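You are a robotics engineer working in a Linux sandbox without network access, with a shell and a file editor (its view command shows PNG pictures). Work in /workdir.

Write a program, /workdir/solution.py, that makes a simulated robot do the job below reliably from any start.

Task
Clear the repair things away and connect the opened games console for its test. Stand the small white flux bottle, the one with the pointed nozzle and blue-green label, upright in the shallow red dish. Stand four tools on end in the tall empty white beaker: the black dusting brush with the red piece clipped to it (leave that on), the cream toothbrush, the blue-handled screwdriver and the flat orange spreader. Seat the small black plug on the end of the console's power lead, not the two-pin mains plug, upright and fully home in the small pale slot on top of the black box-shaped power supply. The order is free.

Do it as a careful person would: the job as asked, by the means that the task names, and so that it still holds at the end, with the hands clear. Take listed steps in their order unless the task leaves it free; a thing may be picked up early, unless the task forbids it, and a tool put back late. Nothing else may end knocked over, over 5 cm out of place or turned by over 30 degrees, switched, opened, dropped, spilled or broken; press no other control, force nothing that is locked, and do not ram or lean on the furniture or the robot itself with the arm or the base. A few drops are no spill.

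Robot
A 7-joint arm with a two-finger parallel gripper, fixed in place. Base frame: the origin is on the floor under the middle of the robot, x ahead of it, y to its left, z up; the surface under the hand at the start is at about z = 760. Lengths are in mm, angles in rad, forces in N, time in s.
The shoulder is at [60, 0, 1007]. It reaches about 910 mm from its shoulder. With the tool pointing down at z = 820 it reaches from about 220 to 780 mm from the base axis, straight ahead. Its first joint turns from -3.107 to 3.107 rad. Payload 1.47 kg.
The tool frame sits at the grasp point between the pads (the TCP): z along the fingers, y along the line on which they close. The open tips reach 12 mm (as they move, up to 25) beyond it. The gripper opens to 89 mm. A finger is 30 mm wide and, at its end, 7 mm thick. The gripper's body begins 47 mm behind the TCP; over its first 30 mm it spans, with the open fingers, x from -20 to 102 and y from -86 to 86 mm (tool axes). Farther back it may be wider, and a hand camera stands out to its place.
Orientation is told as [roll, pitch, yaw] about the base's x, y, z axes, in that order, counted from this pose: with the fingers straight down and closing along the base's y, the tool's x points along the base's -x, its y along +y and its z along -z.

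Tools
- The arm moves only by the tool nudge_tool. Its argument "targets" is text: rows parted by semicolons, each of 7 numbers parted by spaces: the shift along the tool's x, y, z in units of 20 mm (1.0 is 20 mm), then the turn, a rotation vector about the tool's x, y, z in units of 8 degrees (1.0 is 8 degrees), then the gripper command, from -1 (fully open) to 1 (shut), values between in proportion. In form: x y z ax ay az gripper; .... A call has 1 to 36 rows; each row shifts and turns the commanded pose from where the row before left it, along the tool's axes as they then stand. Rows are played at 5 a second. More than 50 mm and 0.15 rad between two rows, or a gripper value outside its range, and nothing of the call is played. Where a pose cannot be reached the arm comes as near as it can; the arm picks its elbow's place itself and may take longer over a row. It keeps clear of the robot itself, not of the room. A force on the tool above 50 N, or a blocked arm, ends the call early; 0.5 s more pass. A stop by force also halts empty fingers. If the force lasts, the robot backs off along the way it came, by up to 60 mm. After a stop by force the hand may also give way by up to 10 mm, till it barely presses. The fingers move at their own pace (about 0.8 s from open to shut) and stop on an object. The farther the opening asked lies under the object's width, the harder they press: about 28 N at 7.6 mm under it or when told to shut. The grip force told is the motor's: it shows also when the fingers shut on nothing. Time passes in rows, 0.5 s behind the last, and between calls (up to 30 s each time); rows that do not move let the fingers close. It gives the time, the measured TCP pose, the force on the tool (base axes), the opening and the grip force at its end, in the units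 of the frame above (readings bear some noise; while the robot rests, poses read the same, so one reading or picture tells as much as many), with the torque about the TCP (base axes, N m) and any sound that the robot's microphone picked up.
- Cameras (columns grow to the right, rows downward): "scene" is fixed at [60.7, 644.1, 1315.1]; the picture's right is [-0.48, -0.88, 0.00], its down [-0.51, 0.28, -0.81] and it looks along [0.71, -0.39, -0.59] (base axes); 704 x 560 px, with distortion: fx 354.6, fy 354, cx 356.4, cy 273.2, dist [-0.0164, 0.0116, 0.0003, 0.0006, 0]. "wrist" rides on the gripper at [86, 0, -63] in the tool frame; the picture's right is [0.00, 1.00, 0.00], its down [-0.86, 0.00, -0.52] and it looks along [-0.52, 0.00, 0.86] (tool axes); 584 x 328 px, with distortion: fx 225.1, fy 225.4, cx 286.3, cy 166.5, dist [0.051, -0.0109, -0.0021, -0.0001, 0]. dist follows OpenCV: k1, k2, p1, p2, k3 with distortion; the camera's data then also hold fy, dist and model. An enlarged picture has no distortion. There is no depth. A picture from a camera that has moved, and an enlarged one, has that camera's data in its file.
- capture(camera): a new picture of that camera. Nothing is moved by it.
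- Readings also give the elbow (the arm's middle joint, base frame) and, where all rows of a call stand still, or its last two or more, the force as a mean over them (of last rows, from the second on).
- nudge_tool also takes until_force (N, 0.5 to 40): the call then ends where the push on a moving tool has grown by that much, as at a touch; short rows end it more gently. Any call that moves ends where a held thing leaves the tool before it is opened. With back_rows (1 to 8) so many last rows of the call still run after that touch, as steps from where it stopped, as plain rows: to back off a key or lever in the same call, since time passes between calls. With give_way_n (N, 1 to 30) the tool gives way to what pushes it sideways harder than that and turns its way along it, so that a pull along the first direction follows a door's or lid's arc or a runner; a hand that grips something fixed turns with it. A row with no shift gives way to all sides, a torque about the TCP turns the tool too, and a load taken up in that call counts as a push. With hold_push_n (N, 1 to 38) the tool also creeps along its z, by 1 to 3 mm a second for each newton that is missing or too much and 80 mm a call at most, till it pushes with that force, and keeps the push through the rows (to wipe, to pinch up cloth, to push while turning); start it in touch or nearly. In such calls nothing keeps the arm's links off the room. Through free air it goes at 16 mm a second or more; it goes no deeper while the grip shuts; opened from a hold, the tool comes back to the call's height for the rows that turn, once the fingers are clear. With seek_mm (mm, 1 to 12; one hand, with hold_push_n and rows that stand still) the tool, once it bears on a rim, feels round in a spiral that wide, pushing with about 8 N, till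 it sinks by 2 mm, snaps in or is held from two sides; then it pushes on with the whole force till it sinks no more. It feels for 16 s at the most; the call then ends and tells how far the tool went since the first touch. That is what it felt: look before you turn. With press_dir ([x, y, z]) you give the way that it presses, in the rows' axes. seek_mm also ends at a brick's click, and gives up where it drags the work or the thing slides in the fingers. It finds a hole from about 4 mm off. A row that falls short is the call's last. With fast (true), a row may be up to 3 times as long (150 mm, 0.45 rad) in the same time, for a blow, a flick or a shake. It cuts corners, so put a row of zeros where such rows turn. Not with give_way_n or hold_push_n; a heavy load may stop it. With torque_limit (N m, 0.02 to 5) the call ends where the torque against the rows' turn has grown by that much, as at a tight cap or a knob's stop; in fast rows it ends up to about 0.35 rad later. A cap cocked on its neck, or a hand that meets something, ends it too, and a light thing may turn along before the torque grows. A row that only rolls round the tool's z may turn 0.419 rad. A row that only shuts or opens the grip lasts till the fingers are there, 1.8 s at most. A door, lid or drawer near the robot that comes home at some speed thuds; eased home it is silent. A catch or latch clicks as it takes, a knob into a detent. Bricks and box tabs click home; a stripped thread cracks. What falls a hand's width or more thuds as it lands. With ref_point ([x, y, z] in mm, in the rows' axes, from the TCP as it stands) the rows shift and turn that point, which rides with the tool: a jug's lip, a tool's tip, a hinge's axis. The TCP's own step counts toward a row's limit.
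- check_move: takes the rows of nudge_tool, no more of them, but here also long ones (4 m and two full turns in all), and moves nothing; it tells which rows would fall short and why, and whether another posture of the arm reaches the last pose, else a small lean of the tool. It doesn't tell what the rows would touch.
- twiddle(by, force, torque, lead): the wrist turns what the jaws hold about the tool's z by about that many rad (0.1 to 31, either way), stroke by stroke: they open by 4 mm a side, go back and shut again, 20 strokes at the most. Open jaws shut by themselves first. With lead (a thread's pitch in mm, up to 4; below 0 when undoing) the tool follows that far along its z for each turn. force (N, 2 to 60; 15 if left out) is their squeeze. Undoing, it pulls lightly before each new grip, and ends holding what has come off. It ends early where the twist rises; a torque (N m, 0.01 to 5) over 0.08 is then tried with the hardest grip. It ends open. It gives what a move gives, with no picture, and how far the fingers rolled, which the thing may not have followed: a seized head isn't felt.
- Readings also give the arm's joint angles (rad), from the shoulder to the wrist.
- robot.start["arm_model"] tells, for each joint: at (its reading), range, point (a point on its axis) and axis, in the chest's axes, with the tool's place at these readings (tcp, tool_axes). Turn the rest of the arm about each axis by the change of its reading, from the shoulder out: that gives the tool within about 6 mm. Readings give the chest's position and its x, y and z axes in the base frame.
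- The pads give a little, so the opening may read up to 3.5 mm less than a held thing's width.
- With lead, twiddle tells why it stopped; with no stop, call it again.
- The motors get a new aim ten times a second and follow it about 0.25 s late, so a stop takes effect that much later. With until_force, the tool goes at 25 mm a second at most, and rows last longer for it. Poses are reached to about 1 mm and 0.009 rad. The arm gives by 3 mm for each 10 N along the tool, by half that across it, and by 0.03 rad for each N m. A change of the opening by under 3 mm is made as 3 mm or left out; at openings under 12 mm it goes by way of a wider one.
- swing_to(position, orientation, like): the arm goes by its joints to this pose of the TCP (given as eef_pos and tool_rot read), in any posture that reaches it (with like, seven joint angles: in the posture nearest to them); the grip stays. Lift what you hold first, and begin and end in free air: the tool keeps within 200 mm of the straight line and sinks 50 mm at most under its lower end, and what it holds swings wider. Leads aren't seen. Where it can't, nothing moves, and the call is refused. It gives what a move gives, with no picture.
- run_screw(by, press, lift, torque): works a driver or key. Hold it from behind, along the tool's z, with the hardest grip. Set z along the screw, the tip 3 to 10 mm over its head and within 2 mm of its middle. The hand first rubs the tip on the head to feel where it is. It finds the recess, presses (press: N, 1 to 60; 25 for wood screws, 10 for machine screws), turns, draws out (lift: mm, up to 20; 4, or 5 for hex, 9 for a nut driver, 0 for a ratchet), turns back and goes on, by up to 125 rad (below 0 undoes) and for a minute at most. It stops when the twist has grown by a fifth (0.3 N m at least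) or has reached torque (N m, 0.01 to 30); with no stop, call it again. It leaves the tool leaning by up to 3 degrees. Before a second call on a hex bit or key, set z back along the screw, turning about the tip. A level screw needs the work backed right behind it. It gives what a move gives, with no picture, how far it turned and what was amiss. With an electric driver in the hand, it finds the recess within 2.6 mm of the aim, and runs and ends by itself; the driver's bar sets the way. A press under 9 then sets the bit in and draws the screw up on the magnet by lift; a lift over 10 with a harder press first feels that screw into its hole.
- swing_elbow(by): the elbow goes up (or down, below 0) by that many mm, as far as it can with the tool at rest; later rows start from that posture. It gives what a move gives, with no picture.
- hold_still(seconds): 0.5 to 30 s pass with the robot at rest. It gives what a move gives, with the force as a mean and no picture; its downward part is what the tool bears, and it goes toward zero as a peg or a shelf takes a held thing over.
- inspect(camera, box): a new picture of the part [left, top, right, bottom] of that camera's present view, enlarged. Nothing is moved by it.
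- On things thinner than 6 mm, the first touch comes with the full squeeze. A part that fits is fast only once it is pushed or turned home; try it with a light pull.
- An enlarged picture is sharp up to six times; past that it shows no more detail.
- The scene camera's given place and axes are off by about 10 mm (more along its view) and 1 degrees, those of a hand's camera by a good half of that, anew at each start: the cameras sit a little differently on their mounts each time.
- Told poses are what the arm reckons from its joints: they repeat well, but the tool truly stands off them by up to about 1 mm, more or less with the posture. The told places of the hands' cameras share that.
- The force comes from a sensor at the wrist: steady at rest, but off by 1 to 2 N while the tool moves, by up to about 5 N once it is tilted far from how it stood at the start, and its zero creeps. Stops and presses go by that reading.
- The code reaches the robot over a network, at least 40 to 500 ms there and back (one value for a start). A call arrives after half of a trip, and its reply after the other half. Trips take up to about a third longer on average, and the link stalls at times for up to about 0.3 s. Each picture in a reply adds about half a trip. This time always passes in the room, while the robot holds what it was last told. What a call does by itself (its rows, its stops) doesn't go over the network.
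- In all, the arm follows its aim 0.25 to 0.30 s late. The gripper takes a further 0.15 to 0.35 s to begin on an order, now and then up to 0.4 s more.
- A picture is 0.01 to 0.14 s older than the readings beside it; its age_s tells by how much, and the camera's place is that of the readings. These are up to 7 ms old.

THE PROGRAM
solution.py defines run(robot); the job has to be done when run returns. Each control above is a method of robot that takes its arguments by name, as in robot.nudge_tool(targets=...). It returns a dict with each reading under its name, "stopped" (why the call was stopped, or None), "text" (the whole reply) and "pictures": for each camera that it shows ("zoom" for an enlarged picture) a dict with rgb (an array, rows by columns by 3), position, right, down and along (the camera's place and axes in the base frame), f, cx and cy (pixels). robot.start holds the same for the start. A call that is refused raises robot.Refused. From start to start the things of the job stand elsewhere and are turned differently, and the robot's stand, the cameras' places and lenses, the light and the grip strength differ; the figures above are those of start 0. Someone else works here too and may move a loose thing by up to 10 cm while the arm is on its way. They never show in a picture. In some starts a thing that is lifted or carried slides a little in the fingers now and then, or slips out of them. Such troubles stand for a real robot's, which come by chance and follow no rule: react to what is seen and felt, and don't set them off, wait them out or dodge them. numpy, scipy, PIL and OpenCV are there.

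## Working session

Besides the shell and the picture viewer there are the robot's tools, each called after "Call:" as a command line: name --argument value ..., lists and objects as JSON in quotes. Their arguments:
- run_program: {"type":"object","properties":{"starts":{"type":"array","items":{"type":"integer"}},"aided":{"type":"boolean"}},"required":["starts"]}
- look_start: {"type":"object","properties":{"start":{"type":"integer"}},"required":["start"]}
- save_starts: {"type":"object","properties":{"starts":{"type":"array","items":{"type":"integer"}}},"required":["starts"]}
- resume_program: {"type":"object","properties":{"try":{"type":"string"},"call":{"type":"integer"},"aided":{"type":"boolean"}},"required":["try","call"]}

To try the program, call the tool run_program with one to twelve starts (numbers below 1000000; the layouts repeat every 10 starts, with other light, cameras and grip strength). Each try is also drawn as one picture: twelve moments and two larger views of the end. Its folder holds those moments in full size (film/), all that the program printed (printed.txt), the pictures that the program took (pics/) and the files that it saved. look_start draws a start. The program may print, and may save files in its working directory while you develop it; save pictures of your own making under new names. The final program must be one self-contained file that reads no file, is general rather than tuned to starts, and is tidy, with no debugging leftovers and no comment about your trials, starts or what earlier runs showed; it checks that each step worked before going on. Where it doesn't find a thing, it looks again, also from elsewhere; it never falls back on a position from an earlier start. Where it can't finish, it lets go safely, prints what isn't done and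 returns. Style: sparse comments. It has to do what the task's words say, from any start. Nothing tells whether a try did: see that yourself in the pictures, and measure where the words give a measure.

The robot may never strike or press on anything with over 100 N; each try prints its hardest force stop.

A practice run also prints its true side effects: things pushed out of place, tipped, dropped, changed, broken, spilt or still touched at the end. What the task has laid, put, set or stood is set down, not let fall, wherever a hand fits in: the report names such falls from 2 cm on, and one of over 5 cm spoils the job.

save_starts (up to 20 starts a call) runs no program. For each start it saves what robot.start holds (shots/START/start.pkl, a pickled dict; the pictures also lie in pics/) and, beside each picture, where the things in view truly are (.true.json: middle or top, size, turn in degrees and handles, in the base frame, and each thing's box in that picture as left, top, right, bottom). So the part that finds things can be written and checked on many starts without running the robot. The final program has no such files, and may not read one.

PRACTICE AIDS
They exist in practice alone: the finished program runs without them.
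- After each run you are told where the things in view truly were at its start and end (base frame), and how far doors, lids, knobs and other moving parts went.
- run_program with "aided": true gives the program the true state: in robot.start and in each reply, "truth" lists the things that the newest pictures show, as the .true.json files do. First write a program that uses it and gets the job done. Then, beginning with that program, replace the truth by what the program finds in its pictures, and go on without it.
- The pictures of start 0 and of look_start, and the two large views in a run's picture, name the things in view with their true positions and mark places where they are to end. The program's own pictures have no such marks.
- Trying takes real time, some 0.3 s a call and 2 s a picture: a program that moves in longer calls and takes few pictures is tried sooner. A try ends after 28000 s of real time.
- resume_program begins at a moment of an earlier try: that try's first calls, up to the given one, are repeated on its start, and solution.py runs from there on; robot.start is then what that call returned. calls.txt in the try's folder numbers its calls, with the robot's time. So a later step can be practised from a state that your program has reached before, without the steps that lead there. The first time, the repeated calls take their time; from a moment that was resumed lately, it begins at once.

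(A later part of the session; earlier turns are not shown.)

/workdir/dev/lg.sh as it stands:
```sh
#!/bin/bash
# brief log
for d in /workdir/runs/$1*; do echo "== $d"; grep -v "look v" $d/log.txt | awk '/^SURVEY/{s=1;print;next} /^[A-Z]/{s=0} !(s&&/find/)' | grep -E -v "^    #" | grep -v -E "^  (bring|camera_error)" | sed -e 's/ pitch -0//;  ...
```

```bash
cd /workdir; cat dev/overlay.py dev/lab.py dev/show.py; dev/lg.sh 017_start38 165 | sed 's/ q\[.*//'
```

```text
# ======== DEV OVERLAY (not part of the final program)
import pickle as _pk, time as _time, traceback as _tb
np.set_printoptions(precision=1, suppress=True, linewidth=200)
_LOG = open('log.txt', 'w'); _T = {}; _N = [0, 0, 0.]
_NAMES = {'beaker': 'water beaker', 'flux bottle': 'flux bottle', 'spreader': 'paste spreader', 'screwdriver': 'torx screwdriver', 'toothbrush': 'toothbrush', 'dish': 'screw dish', 'brush': 'dusting brush', 'power supply': 'console power supply', 'plug': 'console lead plug'}
def _log(*a): print(*a, file=_LOG, flush=True)
def _tr(name):
    t = _T.get(_NAMES[name]); return '' if t is None else 'TRUE %s yaw %s tilt %s z %s' % (t['centre'], t['yaw'], t['tilt'], t['foot_top_z'])
def _s(x):
    if isinstance(x, Sighting): return '%s@%s yaw %.0f pitch %.0f sc %.2f' % (x.shape.name, x.place, x.yaw / DEG, np.arcsin(np.clip(-x.axes[2, 0], -1, 1)) / DEG, x.score)
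    if isinstance(x, Option):
        n = x.note
        n = 'grip%s %s' % (n[1].point, n[2:]) if isinstance(n, tuple) else ('goal %s drop %s side %.0f c%.1f' % (n.place, n.drop, n.side / DEG, n.cost) if isinstance(n, Goal) else '')
        return 'opt %s z%s cost %.1f %s q%s' % (x.p, np.array2string(x.axes[:, 2], precision=2), x.cost, n, x.posture)
    if isinstance(x, Shape): return x.name
    if isinstance(x, (list, tuple, set)): return '[%s]' % ', '.join(map(_s, list(x)[:4])) if len(x) < 5 else '[%d]' % len(x)
    if isinstance(x, View): return 'v%s' % getattr(x, 'n', '?')
    if isinstance(x, (Grip, Job, Arm, Goal)): return ''
    return str(x)
_call = Arm.call
def _call2(self, control, **k):
    robot = self.robot
    class P:
        Refused = robot.Refused
        def __getattr__(s, name):
            def f(**kk):
                try: r = getattr(robot, name)(**kk)
                except robot.Refused as e: _N[0] += 1; _log('    #%d %s REFUSED %s' % (_N[0], name, e)); raise
                _N[0] += 1
                for t in r.get('truth') or []:
                    if 'centre' in t: _T[t['name']] = t
                if 'pictures' in r and r['pictures']: _P[0] = list(r['pictures'].values())[0]
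                if 'eef_pos' in r and name not in ('capture', 'inspect'):
                    ex = (' STOP ' + r['stopped'][:60] if r['stopped'] else '') + (' HEARD %s' % r['heard'] if r.get('heard') else '') + (' SHORT' if 'short' in r['text'] else '')
                    if name == 'swing_to' and np.abs(np.array(k['like']) - r['joint angles']).max() > .25: ex += ' POSTURE %s vs %s' % (np.array(r['joint angles']), np.array(k['like']))
                    _log('    #%d t%.0f %s%s %s F%s gap %.1f%s' % (_N[0], r['time'], name[:5], '!%g' % k['until_force'] if 'until_force' in k else '', np.array(r['eef_pos']), np.array(r['wrist_force']), r['finger_gap'], ex))
                elif name == 'check_move' and r.get('would fall short'): _log('    #%d check %s' % (_N[0], r['would fall short']))
                return r
            return f
    self.robot = P()
    try: return _call(self, control, **k)
    finally: self.robot = robot
_P = [None]
Arm.call = _call2
_look = Arm.look
def _look2(self, *a, **k):
    v = _look(self, *a, **k); _N[1] += 1; v.n = _N[1]
    _pk.dump(dict(_P[0], tcp=self.p, R=self.axes, gap=self.gap, white=self.white, err=self.mount_error, truth=dict(_T), load=None if self.load is None else (self.load.shape.name, self.load.place, self.load.axes),
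                  things={s.name: (t.place, t.axes) for s, t in self.bench.things.items()}), open('v%02d.pkl' % v.n, 'wb'))
    _log('    look v%d' % v.n)
    t = self.load and _T.get(_NAMES[self.load.shape.name])
    if t:
        c = self.carried(); corners = np.vstack([x[2] for x in c.shape.parts[:1 if c.shape is BOTTLE else 9]]); mid = (corners.min(0) + corners.max(0)) / 2
        if c.shape is BOTTLE: mid[2] = 43
        _log('    HAND v%d %s true-est (thing axes) %s tilt true %s est %.0f' % (v.n, c.shape.name, (np.array(t['centre']) - c.point(mid)) @ c.axes, t['tilt'], np.arccos(np.clip(c.axes[2, 2], -1, 1)) / DEG))
    return v
Arm.look = _look2
def _wrap(owner, name, head=False):
    f = owner[name] if isinstance(owner, dict) else getattr(owner, name)
    def g(*a, **k):
        t0 = _time.process_time()
        if head: _log('%s %s (#%d)' % (name.upper(), ' '.join(_s(x) for x in a[:2]), _N[0]))
        try: r = f(*a, **k)
        except Trouble as e: _log('  %s TROUBLE %s' % (name, e)); raise
        sh = [x for x in a if isinstance(x, Shape)]
        if r is not None or not head: _log('  %s(%s) -> %s %s [%.1fs]' % (name, ' '.join(_s(x) for x in a[:2]).strip(), _s(r), _tr(sh[0].name) if sh else '', _time.process_time() - t0))
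        return r
    if isinstance(owner, dict): owner[name] = g
    else: setattr(owner, name, g)
for _n in ('find', 'ring_centre', 'barrel_centre', 'rim_centre', 'camera_error'):
    if _n in globals(): _wrap(globals(), _n)
for _n in ('survey', 'stand_tool', 'stand_bottle', 'seat_plug', 'pick', 'free_hand', 'bring', 'put_down', 'review', 'turn_over'):
    if hasattr(Job, _n): _wrap(Job, _n, True)
for _n in ('check_beaker', 'check_dish', 'check_socket', 'brush_side', 'push_plug', 'insert', 'close_on'):
    if hasattr(Job, _n): _wrap(Job, _n)
_app = Arm.approach
def _app2(self, ranked):
    o = _app(self, ranked)
    if o.way or o.cost > 1: _log('  chose', _s(o), 'of', len(ranked), 'no.', ranked.index(o))
    return o
Arm.approach = _app2
_ml = Job.measure_load
def _ml2(self, *a, **k):
    arm = self.arm; before = arm.load; r = _ml(self, *a, **k)
    if arm.load is not None: _log('  load', _s(arm.load.carried(arm.p, arm.axes)), 'moved', before.axes.T @ (arm.load.place - before.place), 'turned %.1f' % (Rotation.from_matrix(before.axes.T @ arm.load.axes).magnitude() / DEG), _tr(arm.load.shape.name))
    return r
Job.measure_load = _ml2
_cb = Job.check_beaker
def _cb2(self):
    r = _cb(self); b = _T.get('water beaker')
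    for n in ('paste spreader', 'torx screwdriver', 'dusting brush', 'toothbrush'):
        t = _T.get(n)
        if b and t and t['centre'][2] > 790: d = np.array(t['centre']) - b['centre']; _log('    IN %s r %.0f dir %.0f yaw %s tilt %s z %s' % (n, np.hypot(*d[:2]), bearing(d) / DEG, t['yaw'], t['tilt'], t['foot_top_z']))
    return r
Job.check_beaker = _cb2
_run = run
def run(robot):
    _pk.dump(robot.start, open('start.pkl', 'wb'))
    try: _run(robot)
    except Exception: _log(_tb.format_exc()); raise
import glob,pickle,time,sys,os
for f in sorted(glob.glob('/workdir/dev/src/[0-2]*.py')): exec(compile(open(f).read(),f,'exec'))
np.set_printoptions(precision=2,suppress=True,linewidth=170)
def LV(f,gap=89,white=None):
    d=pickle.load(open(f+'.pkl','rb')); v=View(d,d['tcp'],d['R'],white); v.tcp,v.tool=d['tcp'],d['R']; v.hide([v.tcp+c@v.tool.T for c in finger_solids(d.get('gap',gap))]); return v
def survey(d,cal=True):
    V=[LV(f'{d}/s{i}') for i in range(7)]
    if cal:
        if not os.path.exists(d+'/cal.npy'): np.save(d+'/cal.npy',camera_error(V))
        e=np.load(d+'/cal.npy')
        for v in V: v.correct(e)
    return V
def TR(d): return pickle.load(open(d+'/truth.pkl','rb'))
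DIRS=sorted(glob.glob('/workdir/runs/014_*'))
PAL={'wood':(30,50,80),'grey':(110,110,110),'pale':(255,255,255),'cream':(120,255,255),'orange':(0,140,255),'red':(0,0,255),'blue':(255,0,0),'teal':(200,200,0)}
def classes(v):
    im=np.zeros(v.rgb.shape,float)
    for k,c in PAL.items():
        w=np.nan_to_num(v.colour(k))[...,None]; im=im*(1-w)+w*np.array(c)
    im[v.clear==0]=im[v.clear==0]*.3+(60,0,60)
    return im.astype(np.uint8)
def tile(ims,nc,out):
    H=max(i.shape[0] for i in ims); W=max(i.shape[1] for i in ims); M=np.zeros((-(-len(ims)//nc)*H,nc*W,3),np.uint8)
    for k,i in enumerate(ims): M[k//nc*H:k//nc*H+i.shape[0],k%nc*W:k%nc*W+i.shape[1]]=i if i.ndim==3 else i[...,None]
    cv2.imwrite(out,M)
def S_(shape,p,a=0): return Sighting(shape,p,turn(UP*a))
def truth_of(shape,T):
    g=lambda n,k='centre':at_height(T[n][k],TABLE)
    y=lambda n,o=0:(T[n]['yaw']+o)*DEG
    m={'beaker':'water beaker','flux bottle':'flux bottle','spreader':'paste spreader','screwdriver':'torx screwdriver','toothbrush':'toothbrush'}
    if shape.name in m: return S_(shape,g(m[shape.name]),0 if shape.round else y(m[shape.name]))
    if shape.name=='dish': return S_(shape,g('screw dish_top','top'))
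    if shape.name=='brush': a=y('dusting brush',90); return S_(shape,g('dusting brush')+turn(UP*a)@[-31.9,-3,0],a)
    if shape.name=='power supply': return S_(shape,g('console power supply'),y('console power supply',180))
    if shape.name=='plug': a=y('console lead plug',180); return S_(shape,g('console lead plug')-heading(a)*8.1,a)
def err(s,t): 
    if s is None: return 'NONE'
    d=turn(-UP*t.yaw)@(s.place-t.place); return '%5.1f %5.1f %4.0f %.2f'%(d[0],d[1],wrap(s.yaw-t.yaw)/DEG,s.score)
for f in sorted(glob.glob('/workdir/dev/src/[3-9]*.py')): exec(compile(open(f).read(),f,'exec'))
SH={s.name:s for s in globals().copy().values() if isinstance(s,Shape)}
def RV(run,n,hide_load=False):
    d=pickle.load(open(glob.glob('/workdir/runs/%s*/v%02d.pkl'%(run,n))[0],'rb')); v=View(d,d['tcp'],d['R'],d['white']); v.correct(d['err']); v.tcp,v.tool=d['tcp'],d['R']; v.hide([v.tcp+c@v.tool.T for c in finger_solids(d['gap'],1)])
    v.d=d; v.T=d['truth']; v.things={SH[k]:Sighting(SH[k],*t) for k,t in d['things'].items()}; v.load=d['load'] and Sighting(SH[d['load'][0]],*d['load'][1:]); v.label='%s v%d'%(run,n)
    if hide_load and v.load: v.hide(v.load.carried(v.tcp,v.tool).solids())
    return v
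def draw(v,seen=(),im=None,colour=(0,255,0)):
    im=v.rgb[...,::-1].copy() if im is None else im
    for s in seen:
        if s is None: continue
        for c in s.solids(): cv2.polylines(im,[cv2.convexHull(np.round(v.project(c)*8).astype(np.int32))],True,colour,1,cv2.LINE_AA,3)
    cv2.putText(im,getattr(v,'label',''),(4,14),0,.5,(0,255,255),1); return im
exec(open('/workdir/dev/lab.py').read())
ims=[]
for a in sys.argv[2:]:
    run,ns=a.split(':')
    for n in ns.split(','):
        c=n.endswith('c'); p=n.endswith('p'); v=RV(run,int(n.rstrip('cp')))
        ims.append(draw(v,[] if p else [v.load and v.load.carried(v.tcp,v.tool)],classes(v) if c else None))
tile(ims,int(sys.argv[1]),'/workdir/v/m.png')
== /workdir/runs/017_start38
SURVEY (#0)
STAND_TOOL spreader (#21)
 brush_side() -> 7.853981633974483 
PICK spreader (#21)
 chose opt [370.3 265.1 790.6] z[-0.46 -0.2 -0.87] cost 2.9 grip(-50, 0, 1.5) (30, -10, 0)
 find(spreader [v8]) -> spreader@[330.7 238.6 760. ] yaw -146 sc 0.78 TRUE [331, 239, 764] yaw -146.0 tilt 0 z [760, 769]
 find(spreader [v9]) -> spreader@[324.7 246.2 760. ] yaw -157 sc 0.77 TRUE [327, 247, 766] yaw -157.0 tilt 1 z [760, 772]
 close_on(opt [371.6 266.4 790.6] z[-0.46 -0.2 -0.87] cost 1.2 grip(-50, 0, 1.5) (30, -10, 0) qNone) -> True 
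BRING beaker (#32)
 chose opt [ 221.9 -101.9 1046.9] z[-0.11 0.41 -0.91] cost 1.6
 HAND v10 spreader true-est (thing axes) [-0.3 0.3 1.6] tilt true 4 est 5
 load spreader@[ 210. -56.2 1011.2] yaw 104 pitch 5 sc 0.73 moved [-0. 0.3 -0. ] turned 0.6 TRUE [210, -56, 1017] yaw 105.0 tilt 4 z [1008, 1026]
 find(beaker [v10]) -> beaker@[298.2 -4.5 760. ] yaw 0 sc 0.86 TRUE [298, -4, 825] yaw -169.0 tilt 0 z [760, 890]
 rim_centre(v10 [298.2 -4.5 890. ]) -> [297.9 -5.2 890. ] 
 chose opt [301.8 -8. 886.1] z[-0.62 0.53 -0.58] cost 4.5 goal [-16.4 14.1 73.1] drop 7 side 105 c0.4
 HAND v11 spreader true-est (thing axes) [-1. 0.1 1.2] tilt true 84 est 85
 rim_centre(v11 [297.9 -5.2 890. ]) -> [297.5 -3.8 890. ] 
 insert(opt [301.8 -8. 886.1] z[-0.62 0.53 -0.58] cost 4.5 goal [-16.4 14.1 73.1] drop 7 side 105 c0.4
 find(beaker [v12]) -> beaker@[298. -5. 760.] yaw 0 sc 0.74 TRUE [298, -4, 825] yaw -170.0 tilt 0 z [760, 890]
 rim_centre(v12 [298. -5. 890.]) -> [297.6 -4.3 890. ] 
 check_beaker() -> [spreader] 
 IN paste spreader r 25 dir 140 yaw -34.0 tilt 77 z [764, 888]
STAND_TOOL screwdriver (#50)
PICK screwdriver (#50)
 chose opt [401. 651.5 789.8] z[ 0.54 0.45 -0.71] cost 0.3 grip(-53, 0, 1.5) (45, -10, 0)
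 find(screwdriver [v13]) -> screwdriver@[441.2 696.3 760. ] yaw 49 sc 0.92 TRUE [443, 699, 767] yaw 49.0 tilt 0 z [760, 775]
 find(screwdriver [v14]) -> screwdriver@[448.5 689.5 760. ] yaw 40 sc 0.75 TRUE [450, 692, 767] yaw 40.0 tilt 0 z [760, 775]
 close_on(opt [401.2 651.5 789.8] z[ 0.55 0.45 -0.71] cost 0.2 grip(-53, 0, 1.5) (45, -10, 0) qNone) -> True 
BRING beaker (#62)
 chose opt [ 346.1 109. 1046.9] z[ 0.21 -0.37 -0.91] cost 1.5
 HAND v15 screwdriver true-est (thing axes) [ 3.6 1.8 -0.4] tilt true 20 est 20
 load screwdriver@[369. 68.4 997.6] yaw -59 pitch 20 sc 0.76 moved [-0. 0.5 0. ] turned 0.5 TRUE [373, 64, 1003] yaw -60.0 tilt 20 z [974, 1032]
 find(beaker [v15]) -> beaker@[298.2 -4.5 760. ] yaw 0 sc 0.69 TRUE [298, -4, 825] yaw -170.0 tilt 0 z [760, 890]
 rim_centre(v15 [298.2 -4.5 890. ]) -> [298.2 -4.5 890. ] 
 chose opt [307.3 -4.1 898.3] z[ 0.11 -0.63 -0.77] cost 1.9 goal [ 13.3 -24.6 75.5] drop 7 side 270 c1.3
 HAND v16 screwdriver true-est (thing axes) [ 3.5 0.5 -0.3] tilt true 85 est 85
 rim_centre(v16 [298.2 -4.5 890. ]) -> [298.2 -5. 890. ] 
 insert(opt [307.3 -4.1 898.3] z[ 0.11 -0.63 -0.77] cost 1.9 goal [ 13.3 -24.6 75.5] drop 7 side 270 c1.3
 find(beaker [v17]) -> beaker@[297.7 -5.8 760. ] yaw 0 sc 0.74 TRUE [298, -4, 825] yaw -170.0 tilt 0 z [760, 890]
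 rim_centre(v17 [297.7 -5.8 890. ]) -> [298.4 -5.1 890. ] 
 check_beaker() -> [screwdriver, spreader] 
 IN paste spreader r 25 dir 140 yaw -34.0 tilt 77 z [764, 888]
 IN torx screwdriver r 28 dir -69 yaw 94.0 tilt 82 z [763, 895]
STAND_TOOL brush (#80)
PICK brush (#80)
 chose opt [813.5 239.1 790.6] z[ 0.42 0.07 -0.91] cost 1.2 grip(25, 0, 1.5) (25, 0, 0)
 find(brush [v18]) -> brush@[782.1 232.9 760. ] yaw 10 sc 0.49 TRUE [818, 241, 769] yaw -81.0 tilt 0 z [760, 779]
 find(brush [v19]) -> None TRUE [817, 236, 770] yaw -87.0 tilt 1 z [759, 781]
 close_on(opt [809.7 237.6 790.6] z[ 0.42 0.07 -0.91] cost 1.0 grip(25, 0, 1.5) (25, 0, 0) qNone) -> False 
 find(brush [v20]) -> brush@[778.3 234.5 760. ] yaw 3 sc 0.46 TRUE [815, 238, 769] yaw -87.0 tilt 0 z [760, 779]
 chose opt [806.2 235.9 790.6] z[ 0.42 0.02 -0.91] cost 1.0 grip(25, 0, 1.5) (25, 0, 0)
 find(brush [v21]) -> brush@[778.2 233.5 760. ] yaw 3 sc 0.46 TRUE [815, 238, 769] yaw -87.0 tilt 0 z [760, 779]
 find(brush [v22]) -> None TRUE [814, 233, 770] yaw -93.0 tilt 1 z [760, 780]
 close_on(opt [806.2 235. 790.6] z[ 0.42 0.02 -0.91] cost 1.0 grip(25, 0, 1.5) (25, 0, 0) qNone) -> False 
 find(brush [v23]) -> brush@[775. 234.4 760. ] yaw -3 sc 0.47 TRUE [811, 235, 769] yaw -93.0 tilt 0 z [760, 779]
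 chose opt [802.8 232.6 790.6] z[ 0.41 -0.09 -0.91] cost 1.2 grip(25, 0, 1.5) (25, -10, 0)
 find(brush [v24]) -> brush@[775.2 234.3 760. ] yaw -3 sc 0.48 TRUE [811, 235, 769] yaw -93.0 tilt 0 z [760, 779]
 find(brush [v25]) -> None TRUE [810, 228, 770] yaw -110.0 tilt 0 z [760, 779]
 close_on(opt [803.1 232.5 790.6] z[ 0.41 -0.09 -0.91] cost 1.2 grip(25, 0, 1.5) (25, -10, 0) qNone) -> False 
 find(brush [v26]) -> brush@[773.5 239.3 760. ] yaw -19 sc 0.49 TRUE [808, 230, 769] yaw -110.0 tilt 0 z [760, 779]
 chose opt [800. 230.3 790.6] z[ 0.4 -0.14 -0.91] cost 1.0 grip(25, 0, 1.5) (25, 0, 0)
 find(brush [v27]) -> brush@[773.6 240.7 760. ] yaw -20 sc 0.51 TRUE [808, 230, 769] yaw -110.0 tilt 0 z [760, 779]
 find(brush [v28]) -> None TRUE [806, 227, 770] yaw -117.0 tilt 1 z [759, 781]
 close_on(opt [799.9 231.3 790.6] z[ 0.4 -0.14 -0.91] cost 1.0 grip(25, 0, 1.5) (25, 0, 0) qNone) -> False 
 find(brush [v29]) -> brush@[770.5 242.7 760. ] yaw -26 sc 0.52 TRUE [804, 230, 769] yaw -117.0 tilt 0 z [760, 779]
 chose opt [800.3 223. 793.8] z[ 0.23 0.08 -0.97] cost 0.7 grip(25, 0, 1.5) (10, 0, 10)
 find(brush [v30]) -> None TRUE [804, 230, 769] yaw -117.0 tilt 0 z [760, 779]
 find(brush [v31]) -> brush@[775. 242.8 760. ] yaw -26 sc 0.72 TRUE [804, 230, 769] yaw -117.0 tilt 0 z [760, 779]
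 chose opt [803.1 221.8 793.8] z[ 0.24 0.04 -0.97] cost 1.0 grip(25, 0, 1.5) (10, -10, 10)
 find(brush [v32]) -> None TRUE [804, 230, 769] yaw -117.0 tilt 0 z [760, 779]
 find(brush [v33]) -> brush@[775.1 242.3 760. ] yaw -26 sc 0.70 TRUE [804, 230, 769] yaw -117.0 tilt 0 z [760, 779]
 pick TROUBLE the fingers could not take the brush
 stand_tool TROUBLE the fingers could not take the brush
FREE_HAND (#143)
SURVEY (#143)
STAND_TOOL brush (#165)
PICK brush (#165)
 chose opt [800.7 221.1 793.8] z[ 0.24 -0.01 -0.97] cost 1.7 grip(25, 0, 1.5) (10, -20, 10)
 find(brush [v41]) -> brush@[770.4 247.2 760. ] yaw -29 sc 0.46 TRUE [804, 230, 769] yaw -117.0 tilt 0 z [760, 779]
 close_on(opt [795.4 224.1 793.8] z[ 0.24 -0.02 -0.97] cost 1.5 grip(25, 0, 1.5) (10, -20, 10) qNone) -> False 
 find(brush [v42]) -> None TRUE [799, 230, 769] yaw -140.0 tilt 0 z [760, 779]
 find(brush [v43]) -> brush@[777.9 254.1 760. ] yaw -49 sc 0.70 TRUE [799, 230, 769] yaw -140.0 tilt 0 z [760, 779]
 chose opt [799.2 224.8 793.8] z[ 0.24 0.02 -0.97] cost 0.9 grip(25, 0, 1.5) (10, 10, 10)
 find(brush [v44]) -> brush@[770.7 257.7 760. ] yaw -49 sc 0.45 TRUE [799, 230, 769] yaw -140.0 tilt 0 z [760, 779]
 find(brush [v45]) -> None TRUE [796, 227, 770] yaw -137.0 tilt 0 z [760, 779]
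 close_on(opt [792.1 228.5 793.8] z[ 0.24 0.02 -0.97] cost 0.9 grip(25, 0, 1.5) (10, 10, 10) qNone) -> False 
 find(brush [v46]) -> None TRUE [796, 227, 770] yaw -137.0 tilt 0 z [760, 779]
 find(brush [v47]) -> brush@[773.7 249.6 760. ] yaw -47 sc 0.70 TRUE [796, 227, 770] yaw -137.0 tilt 0 z [760, 779]
 chose opt [792.7 220.2 793.8] z[ 0.24 -0.05 -0.97] cost 0.9 grip(25, 0, 1.5) (10, -10, 10)
 find(brush [v48]) -> brush@[766.9 253.2 760. ] yaw -47 sc 0.47 TRUE [796, 227, 770] yaw -137.0 tilt 0 z [760, 779]
 close_on(opt [785.8 223.7 793.8] z[ 0.24 -0.05 -0.97] cost 0.9 grip(25, 0, 1.5) (10, -10, 10) qNone) -> False 
 find(brush [v49]) -> None TRUE [797, 230, 769] yaw -141.0 tilt 0 z [760, 779]
 find(brush [v50]) -> brush@[776. 253.6 760. ] yaw -50 sc 0.70 TRUE [797, 230, 769] yaw -141.0 tilt 0 z [760, 779]
 chose opt [795.1 223.5 793.8] z[ 0.24 -0.02 -0.97] cost 1.7 grip(25, 0, 1.5) (10, 0, 10)
 find(brush [v51]) -> brush@[768.7 258.1 760. ] yaw -50 sc 0.45 TRUE [797, 230, 769] yaw -141.0 tilt 0 z [760, 779]
 find(brush [v52]) -> None TRUE [793, 227, 769] yaw -142.0 tilt 0 z [760, 779]
 close_on(opt [787.7 227.8 793.8] z[ 0.24 -0.02 -0.97] cost 0.7 grip(25, 0, 1.5) (10, 0, 10) qNone) -> False 
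 find(brush [v53]) -> brush@[766. 255.3 760. ] yaw -50 sc 0.45 TRUE [794, 227, 770] yaw -141.0 tilt 0 z [760, 779]
 chose opt [781.2 224.7 793.8] z[ 0.22 -0.1 -0.97] cost 1.6 grip(25, 0, 1.5) (10, -20, 10)
 find(brush [v54]) -> brush@[766.7 254.4 760. ] yaw -50 sc 0.50 TRUE [794, 227, 770] yaw -141.0 tilt 0 z [760, 779]
 close_on(opt [781.9 223.8 793.8] z[ 0.22 -0.1 -0.97] cost 1.5 grip(25, 0, 1.5) (10, -20, 10) qNone) -> False 
 find(brush [v55]) -> brush@[769.3 262.6 760. ] yaw -60 sc 0.49 TRUE [790, 230, 769] yaw -149.0 tilt 0 z [760, 779]
 chose opt [781. 229.6 793.8] z[ 0.22 -0.1 -0.97] cost 2.0 grip(25, 0, 1.5) (10, -10, 10)
 find(brush [v56]) -> brush@[767.2 260.5 760. ] yaw -58 sc 0.49 TRUE [790, 230, 769] yaw -149.0 tilt 0 z [760, 779]
 close_on(opt [779.9 227.8 793.8] z[ 0.22 -0.1 -0.97] cost 0.9 grip(25, 0, 1.5) (10, -10, 10) qNone) -> False 
 find(brush [v57]) -> brush@[765.9 264.4 760. ] yaw -63 sc 0.48 TRUE [786, 231, 770] yaw -154.0 tilt 1 z [760, 780]
 pick TROUBLE the fingers could not take the brush
 stand_tool TROUBLE the fingers could not take the brush
FREE_HAND (#243)
SURVEY (#244)
STAND_TOOL brush (#268)
PICK brush (#268)
 chose opt [782.6 226.2 793.8] z[ 0.23 -0.08 -0.97] cost 0.9 grip(25, 0, 1.5) (10, 0, 10)
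 find(brush [v65]) -> brush@[765.5 264.6 760. ] yaw -63 sc 0.46 TRUE [786, 231, 770] yaw -154.0 tilt 1 z [760, 780]
 find(brush [v66]) -> None TRUE [782, 230, 769] yaw -155.0 tilt 0 z [760, 779]
 close_on(opt [777.3 230.9 793.8] z[ 0.23 -0.08 -0.97] cost 0.7 grip(25, 0, 1.5) (10, 0, 10) qNone) -> False 
 find(brush [v67]) -> brush@[762.6 264.3 760. ] yaw -64 sc 0.46 TRUE [783, 231, 770] yaw -154.0 tilt 0 z [760, 779]
 chose opt [776. 230.6 793.8] z[ 0.24 -0.04 -0.97] cost 0.9 grip(25, 0, 1.5) (10, 10, 10)
 find(brush [v68]) -> brush@[762.5 264.4 760. ] yaw -64 sc 0.46 TRUE [783, 231, 770] yaw -154.0 tilt 0 z [760, 779]
 find(brush [v69]) -> None TRUE [779, 229, 770] yaw -152.0 tilt 0 z [760, 779]
 close_on(opt [775.8 230.7 793.8] z[ 0.24 -0.04 -0.97] cost 0.9 grip(25, 0, 1.5) (10, 10, 10) qNone) -> False 
 find(brush [v70]) -> brush@[757.9 262.5 760. ] yaw -62 sc 0.46 TRUE [779, 230, 770] yaw -151.0 tilt 0 z [760, 779]
 chose opt [768.5 229. 793.8] z[ 0.22 -0.11 -0.97] cost 1.3 grip(25, 0, 1.5) (10, -10, 10)
 find(brush [v71]) -> brush@[756.6 261.4 760. ] yaw -60 sc 0.48 TRUE [779, 230, 770] yaw -151.0 tilt 0 z [760, 779]
 close_on(opt [767.9 228.2 793.8] z[ 0.22 -0.11 -0.97] cost 0.9 grip(25, 0, 1.5) (10, -10, 10) qNone) -> False 
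 find(brush [v72]) -> brush@[759.4 266.9 760. ] yaw -67 sc 0.45 TRUE [778, 232, 770] yaw -158.0 tilt 0 z [760, 779]
 chose opt [773. 233.1 793.8] z[ 0.24 -0.01 -0.97] cost 1.6 grip(25, 0, 1.5) (10, 20, 10)
 find(brush [v73]) -> None TRUE [778, 232, 770] yaw -158.0 tilt 0 z [760, 779]
 find(brush [v74]) -> brush@[766.3 262.1 760. ] yaw -68 sc 0.68 TRUE [778, 232, 770] yaw -158.0 tilt 0 z [760, 779]
 chose opt [773. 227.7 793.8] z[ 0.2 -0.14 -0.97] cost 1.8 grip(25, 0, 1.5) (10, -10, 10)
 find(brush [v75]) -> brush@[760.6 267.1 760. ] yaw -68 sc 0.49 TRUE [778, 232, 770] yaw -158.0 tilt 0 z [760, 779]
 close_on(opt [767.8 232.8 793.8] z[ 0.2 -0.13 -0.97] cost 0.9 grip(25, 0, 1.5) (10, -10, 10) qNone) -> False 
 find(brush [v76]) -> brush@[761.6 271.3 760. ] yaw -75 sc 0.47 TRUE [775, 234, 770] yaw -166.0 tilt 0 z [760, 779]
 chose opt [762.5 248.7 795.5] z[ 0.04 0.45 -0.89] cost 2.2 grip(25, 0, 1.5) (25, 0, -10)
 find(brush [v77]) -> brush@[765.9 264.4 760. ] yaw -75 sc 0.60 TRUE [775, 234, 770] yaw -166.0 tilt 0 z [760, 779]
 close_on(opt [766.8 241.8 795.5] z[ 0.04 0.45 -0.89] cost 1.7 grip(25, 0, 1.5) (25, 0, -10) qNone) -> False 
 find(brush [v78]) -> brush@[765.8 264.9 760. ] yaw -75 sc 0.63 TRUE [775, 235, 770] yaw -166.0 tilt 0 z [760, 779]
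 pick TROUBLE the fingers could not take the brush
 stand_tool TROUBLE the fingers could not take the brush
FREE_HAND (#335)
SURVEY (#336)
SEAT_PLUG plug (#360)
 ring_centre(v86 [618.5 255.2 808. ]) -> [619.5 254.1 808. ] 
 find(plug [v86]) -> plug@[687. 267.5 760. ] yaw 89 sc 0.53 TRUE [688, 276, 771] yaw -88.0 tilt 12 z [759, 783]
PICK plug (#363)
 chose opt [684.2 274.8 791. ] z[ 0.22 0.03 -0.97] cost 6.3 grip(23, 0, 6) (0, 10, 13)
 find(plug [v87]) -> None TRUE [688, 276, 771] yaw -88.0 tilt 12 z [759, 783]
 find(plug [v88]) -> plug@[837.2 315.7 760. ] yaw -177 sc 0.73 TRUE [688, 276, 771] yaw -88.0 tilt 12 z [759, 783]
 pick TROUBLE there is no clear way for the hand
 seat_plug TROUBLE there is no clear way for the hand
FREE_HAND (#372)
SURVEY (#372)
SEAT_PLUG plug (#394)
 ring_centre(v96 [621. 254.1 808. ]) -> [619.8 254. 808. ] 
 find(plug [v96]) -> plug@[688.4 267.4 760. ] yaw 93 sc 0.52 TRUE [688, 276, 771] yaw -88.0 tilt 12 z [759, 783]
PICK plug (#397)
 chose opt [690.5 275.7 791. ] z[ 0. 0. -1.] cost 0.5 grip(23, 0, 6) (0, 10, 0)
 find(plug [v97]) -> None TRUE [688, 276, 771] yaw -88.0 tilt 12 z [759, 783]
 find(plug [v98]) -> plug@[796.1 203.6 760. ] yaw -66 sc 0.71 TRUE [688, 276, 771] yaw -88.0 tilt 12 z [759, 783]
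 chose opt [794.2 194. 791. ] z[ 0.21 0.09 -0.97] cost 2.3 grip(23, 0, 6) (0, 0, -13)
 find(plug [v99]) -> None TRUE [688, 276, 771] yaw -88.0 tilt 12 z [759, 783]
 find(plug [v100]) -> plug@[771.5 248.3 760. ] yaw -65 sc 0.74 TRUE [688, 276, 771] yaw -88.0 tilt 12 z [759, 783]
 chose opt [769.8 240. 792.4] z[ 0.3 0.08 -0.95] cost 6.3 grip(23, 0, 6) (0, -10, -18)
 find(plug [v101]) -> None TRUE [688, 276, 771] yaw -88.0 tilt 12 z [759, 783]
 find(plug [v102]) -> plug@[771.3 248.2 760. ] yaw -65 sc 0.71 TRUE [688, 276, 771] yaw -88.0 tilt 12 z [759, 783]
 chose opt [769.7 239.8 792.4] z[ 0.3 0.08 -0.95] cost 5.9 grip(23, 0, 6) (0, -10, -18)
 find(plug [v103]) -> None TRUE [688, 276, 771] yaw -88.0 tilt 12 z [759, 783]
 find(plug [v104]) -> plug@[771.1 248.7 760. ] yaw -65 sc 0.71 TRUE [688, 276, 771] yaw -88.0 tilt 12 z [759, 783]
 chose opt [769.6 240.3 792.4] z[ 0.3 0.08 -0.95] cost 6.0 grip(23, 0, 6) (0, -10, -18)
 find(plug [v105]) -> None TRUE [688, 276, 771] yaw -88.0 tilt 12 z [759, 783]
 find(plug [v106]) -> plug@[771.2 248.8 760. ] yaw -62 sc 0.70 TRUE [688, 276, 771] yaw -88.0 tilt 12 z [759, 783]
 chose opt [769.9 240.4 792.4] z[ 0.29 0.09 -0.95] cost 5.8 grip(23, 0, 6) (0, -10, -18)
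 find(plug [v107]) -> None TRUE [688, 276, 771] yaw -88.0 tilt 12 z [759, 783]
 find(plug [v108]) -> plug@[771.4 248.8 760. ] yaw -64 sc 0.68 TRUE [688, 276, 771] yaw -88.0 tilt 12 z [759, 783]
 pick TROUBLE the fingers could not take the plug
 seat_plug TROUBLE the fingers could not take the plug
FREE_HAND (#442)
SURVEY (#442)
SEAT_PLUG plug (#464)
 ring_centre(v116 [618.7 255.4 808. ]) -> [620. 254.1 808. ] 
 find(plug [v116]) -> plug@[687.2 267.8 760. ] yaw 91 sc 0.51 TRUE [688, 276, 771] yaw -88.0 tilt 12 z [759, 783]
PICK plug (#467)
 chose opt [687.1 275.8 791. ] z[ 0. 0. -1.] cost 1.5 grip(23, 0, 6) (0, 0, 0)
 find(plug [v117]) -> plug@[686.1 272.6 760. ] yaw 91 sc 0.48 TRUE [688, 276, 771] yaw -88.0 tilt 12 z [759, 783]
 close_on(opt [686. 280.6 791. ] z[ 0. 0. -1.] cost 0.0 grip(23, 0, 6) (0, 0, 0) qNone) -> True 
 HAND v118 plug true-est (thing axes) [-3.4 0.3 -0.5] tilt true 7 est 0
 ring_centre(v118 [620. 254.1 808. ]) -> [618.5 255.8 808. ] 
 barrel_centre(v118 [622.4 262.3 820. ]) -> [620.6 259.2 820. ] 
 push_plug([620.2 267.3 837. ]) -> True 
 barrel_centre(v119 [620. 254.1 827. ]) -> [619.1 255.9 827. ] 
 ring_centre(v119 [620. 254.1 808. ]) -> None 
 check_socket() -> True 
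STAND_BOTTLE flux bottle (#489)
PICK flux bottle (#489)
 chose opt [392.3 473.4 826.6] z[ 0.31 -0.53 -0.79] cost 0.0 grip(0, 0, 38) (38, 300, 0)
 find(flux bottle [v120]) -> flux bottle@[393.2 471.5 760. ] yaw 0 sc 0.89 TRUE [394, 472, 803] yaw -59.0 tilt 0 z [760, 846]
 close_on(opt [391.5 474.4 826.6] z[ 0.31 -0.53 -0.79] cost 0.0 grip(0, 0, 38) (38, 300, 0) qNone) -> True 
BRING dish (#500)
 HAND v121 flux bottle true-est (thing axes) [-0.3 0.2 0.4] tilt true 3 est 3
 load flux bottle@[723.7 245.5 853.6] yaw -60 pitch 3 sc 0.00 moved [0. 0. 0.] turned 0.0 TRUE [725, 244, 897] yaw -59.0 tilt 3 z [853, 941]
 find(dish [v121]) -> dish@[689.4 110.3 760. ] yaw 0 sc 0.98 TRUE [690, 110, 770] yaw -90.0 tilt 0 z [760, 779]
 chose opt [686.3 111.1 830.3] z[ 0.59 -0.16 -0.79] cost 0.4 goal [0. 0. 4.] drop 0.0 side 0 c0.0
 check_dish() -> True 
STAND_TOOL toothbrush (#516)
PICK toothbrush (#516)
 chose opt [315.8 337.4 789.8] z[-0.24 0.66 -0.71] cost 0.3 grip(-80, 0, 1.5) (45, 0, 0)
 find(toothbrush [v123]) -> toothbrush@[286.7 417.9 760. ] yaw 111 sc 0.84 TRUE [286, 418, 767] yaw 110.0 tilt 0 z [760, 775]
 find(toothbrush [v124]) -> None TRUE [288, 419, 768] yaw 110.0 tilt 1 z [760, 776]
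 close_on(opt [317.2 336.3 789.8] z[-0.25 0.66 -0.71] cost 0.0 grip(-80, 0, 1.5) (45, 0, 0) qNone) -> True 
BRING beaker (#528)
 chose opt [ 222.1 -102.2 1046.9] z[-0.11 0.41 -0.91] cost 1.6
 HAND v125 toothbrush true-est (thing axes) [1.4 0.7 0.9] tilt true 20 est 20
 load toothbrush@[204.7 -33.6 988.3] yaw 105 pitch 20 sc 0.58 moved [-0. 0. 0.] turned 0.0 TRUE [203, -30, 995] yaw 105.0 tilt 20 z [956, 1034]
 find(beaker [v125]) -> beaker@[298.2 -4.6 760. ] yaw 0 sc 0.84 TRUE [298, -4, 825] yaw -170.0 tilt 0 z [760, 890]
 rim_centre(v125 [298.2 -4.6 890. ]) -> [297.7 -5.1 890. ] 
 chose opt [318. 16.3 945.6] z[ 0.28 -0.62 -0.74] cost 0.1 goal [27.9 -5.2 97.3] drop 0 side 0 c0.0
 HAND v126 toothbrush true-est (thing axes) [0.5 0.4 0.5] tilt true 87 est 87
 rim_centre(v126 [297.7 -5.1 890. ]) -> [298.4 -5.4 890. ] 
 insert(opt [318. 16.3 945.6] z[ 0.28 -0.62 -0.74] cost 0.1 goal [27.9 -5.2 97.3] drop 0 side 0 c0.0
 find(beaker [v127]) -> beaker@[297.4 -5.7 760. ] yaw 0 sc 0.70 TRUE [298, -4, 825] yaw -170.0 tilt 0 z [760, 890]
 rim_centre(v127 [297.4 -5.7 890. ]) -> [298.4 -5.2 890. ] 
 check_beaker() -> [screwdriver, toothbrush, spreader] 
 IN paste spreader r 25 dir 140 yaw -34.0 tilt 77 z [764, 888]
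 IN torx screwdriver r 28 dir -69 yaw 93.0 tilt 81 z [763, 895]
 IN toothbrush r 32 dir 16 yaw -154.0 tilt 89 z [763, 951]
```

```bash
cd /workdir; awk '/^STAND_TOOL brush \(#80/{p=1} p{print} /#10[0-9] /{if(n++>3)exit}' runs/017_start38/log.txt | cut -c1-170; python3 dev/show.py 2 017_start38:18,18c,19,19c,87p,117p
```

```text
(no output)
```

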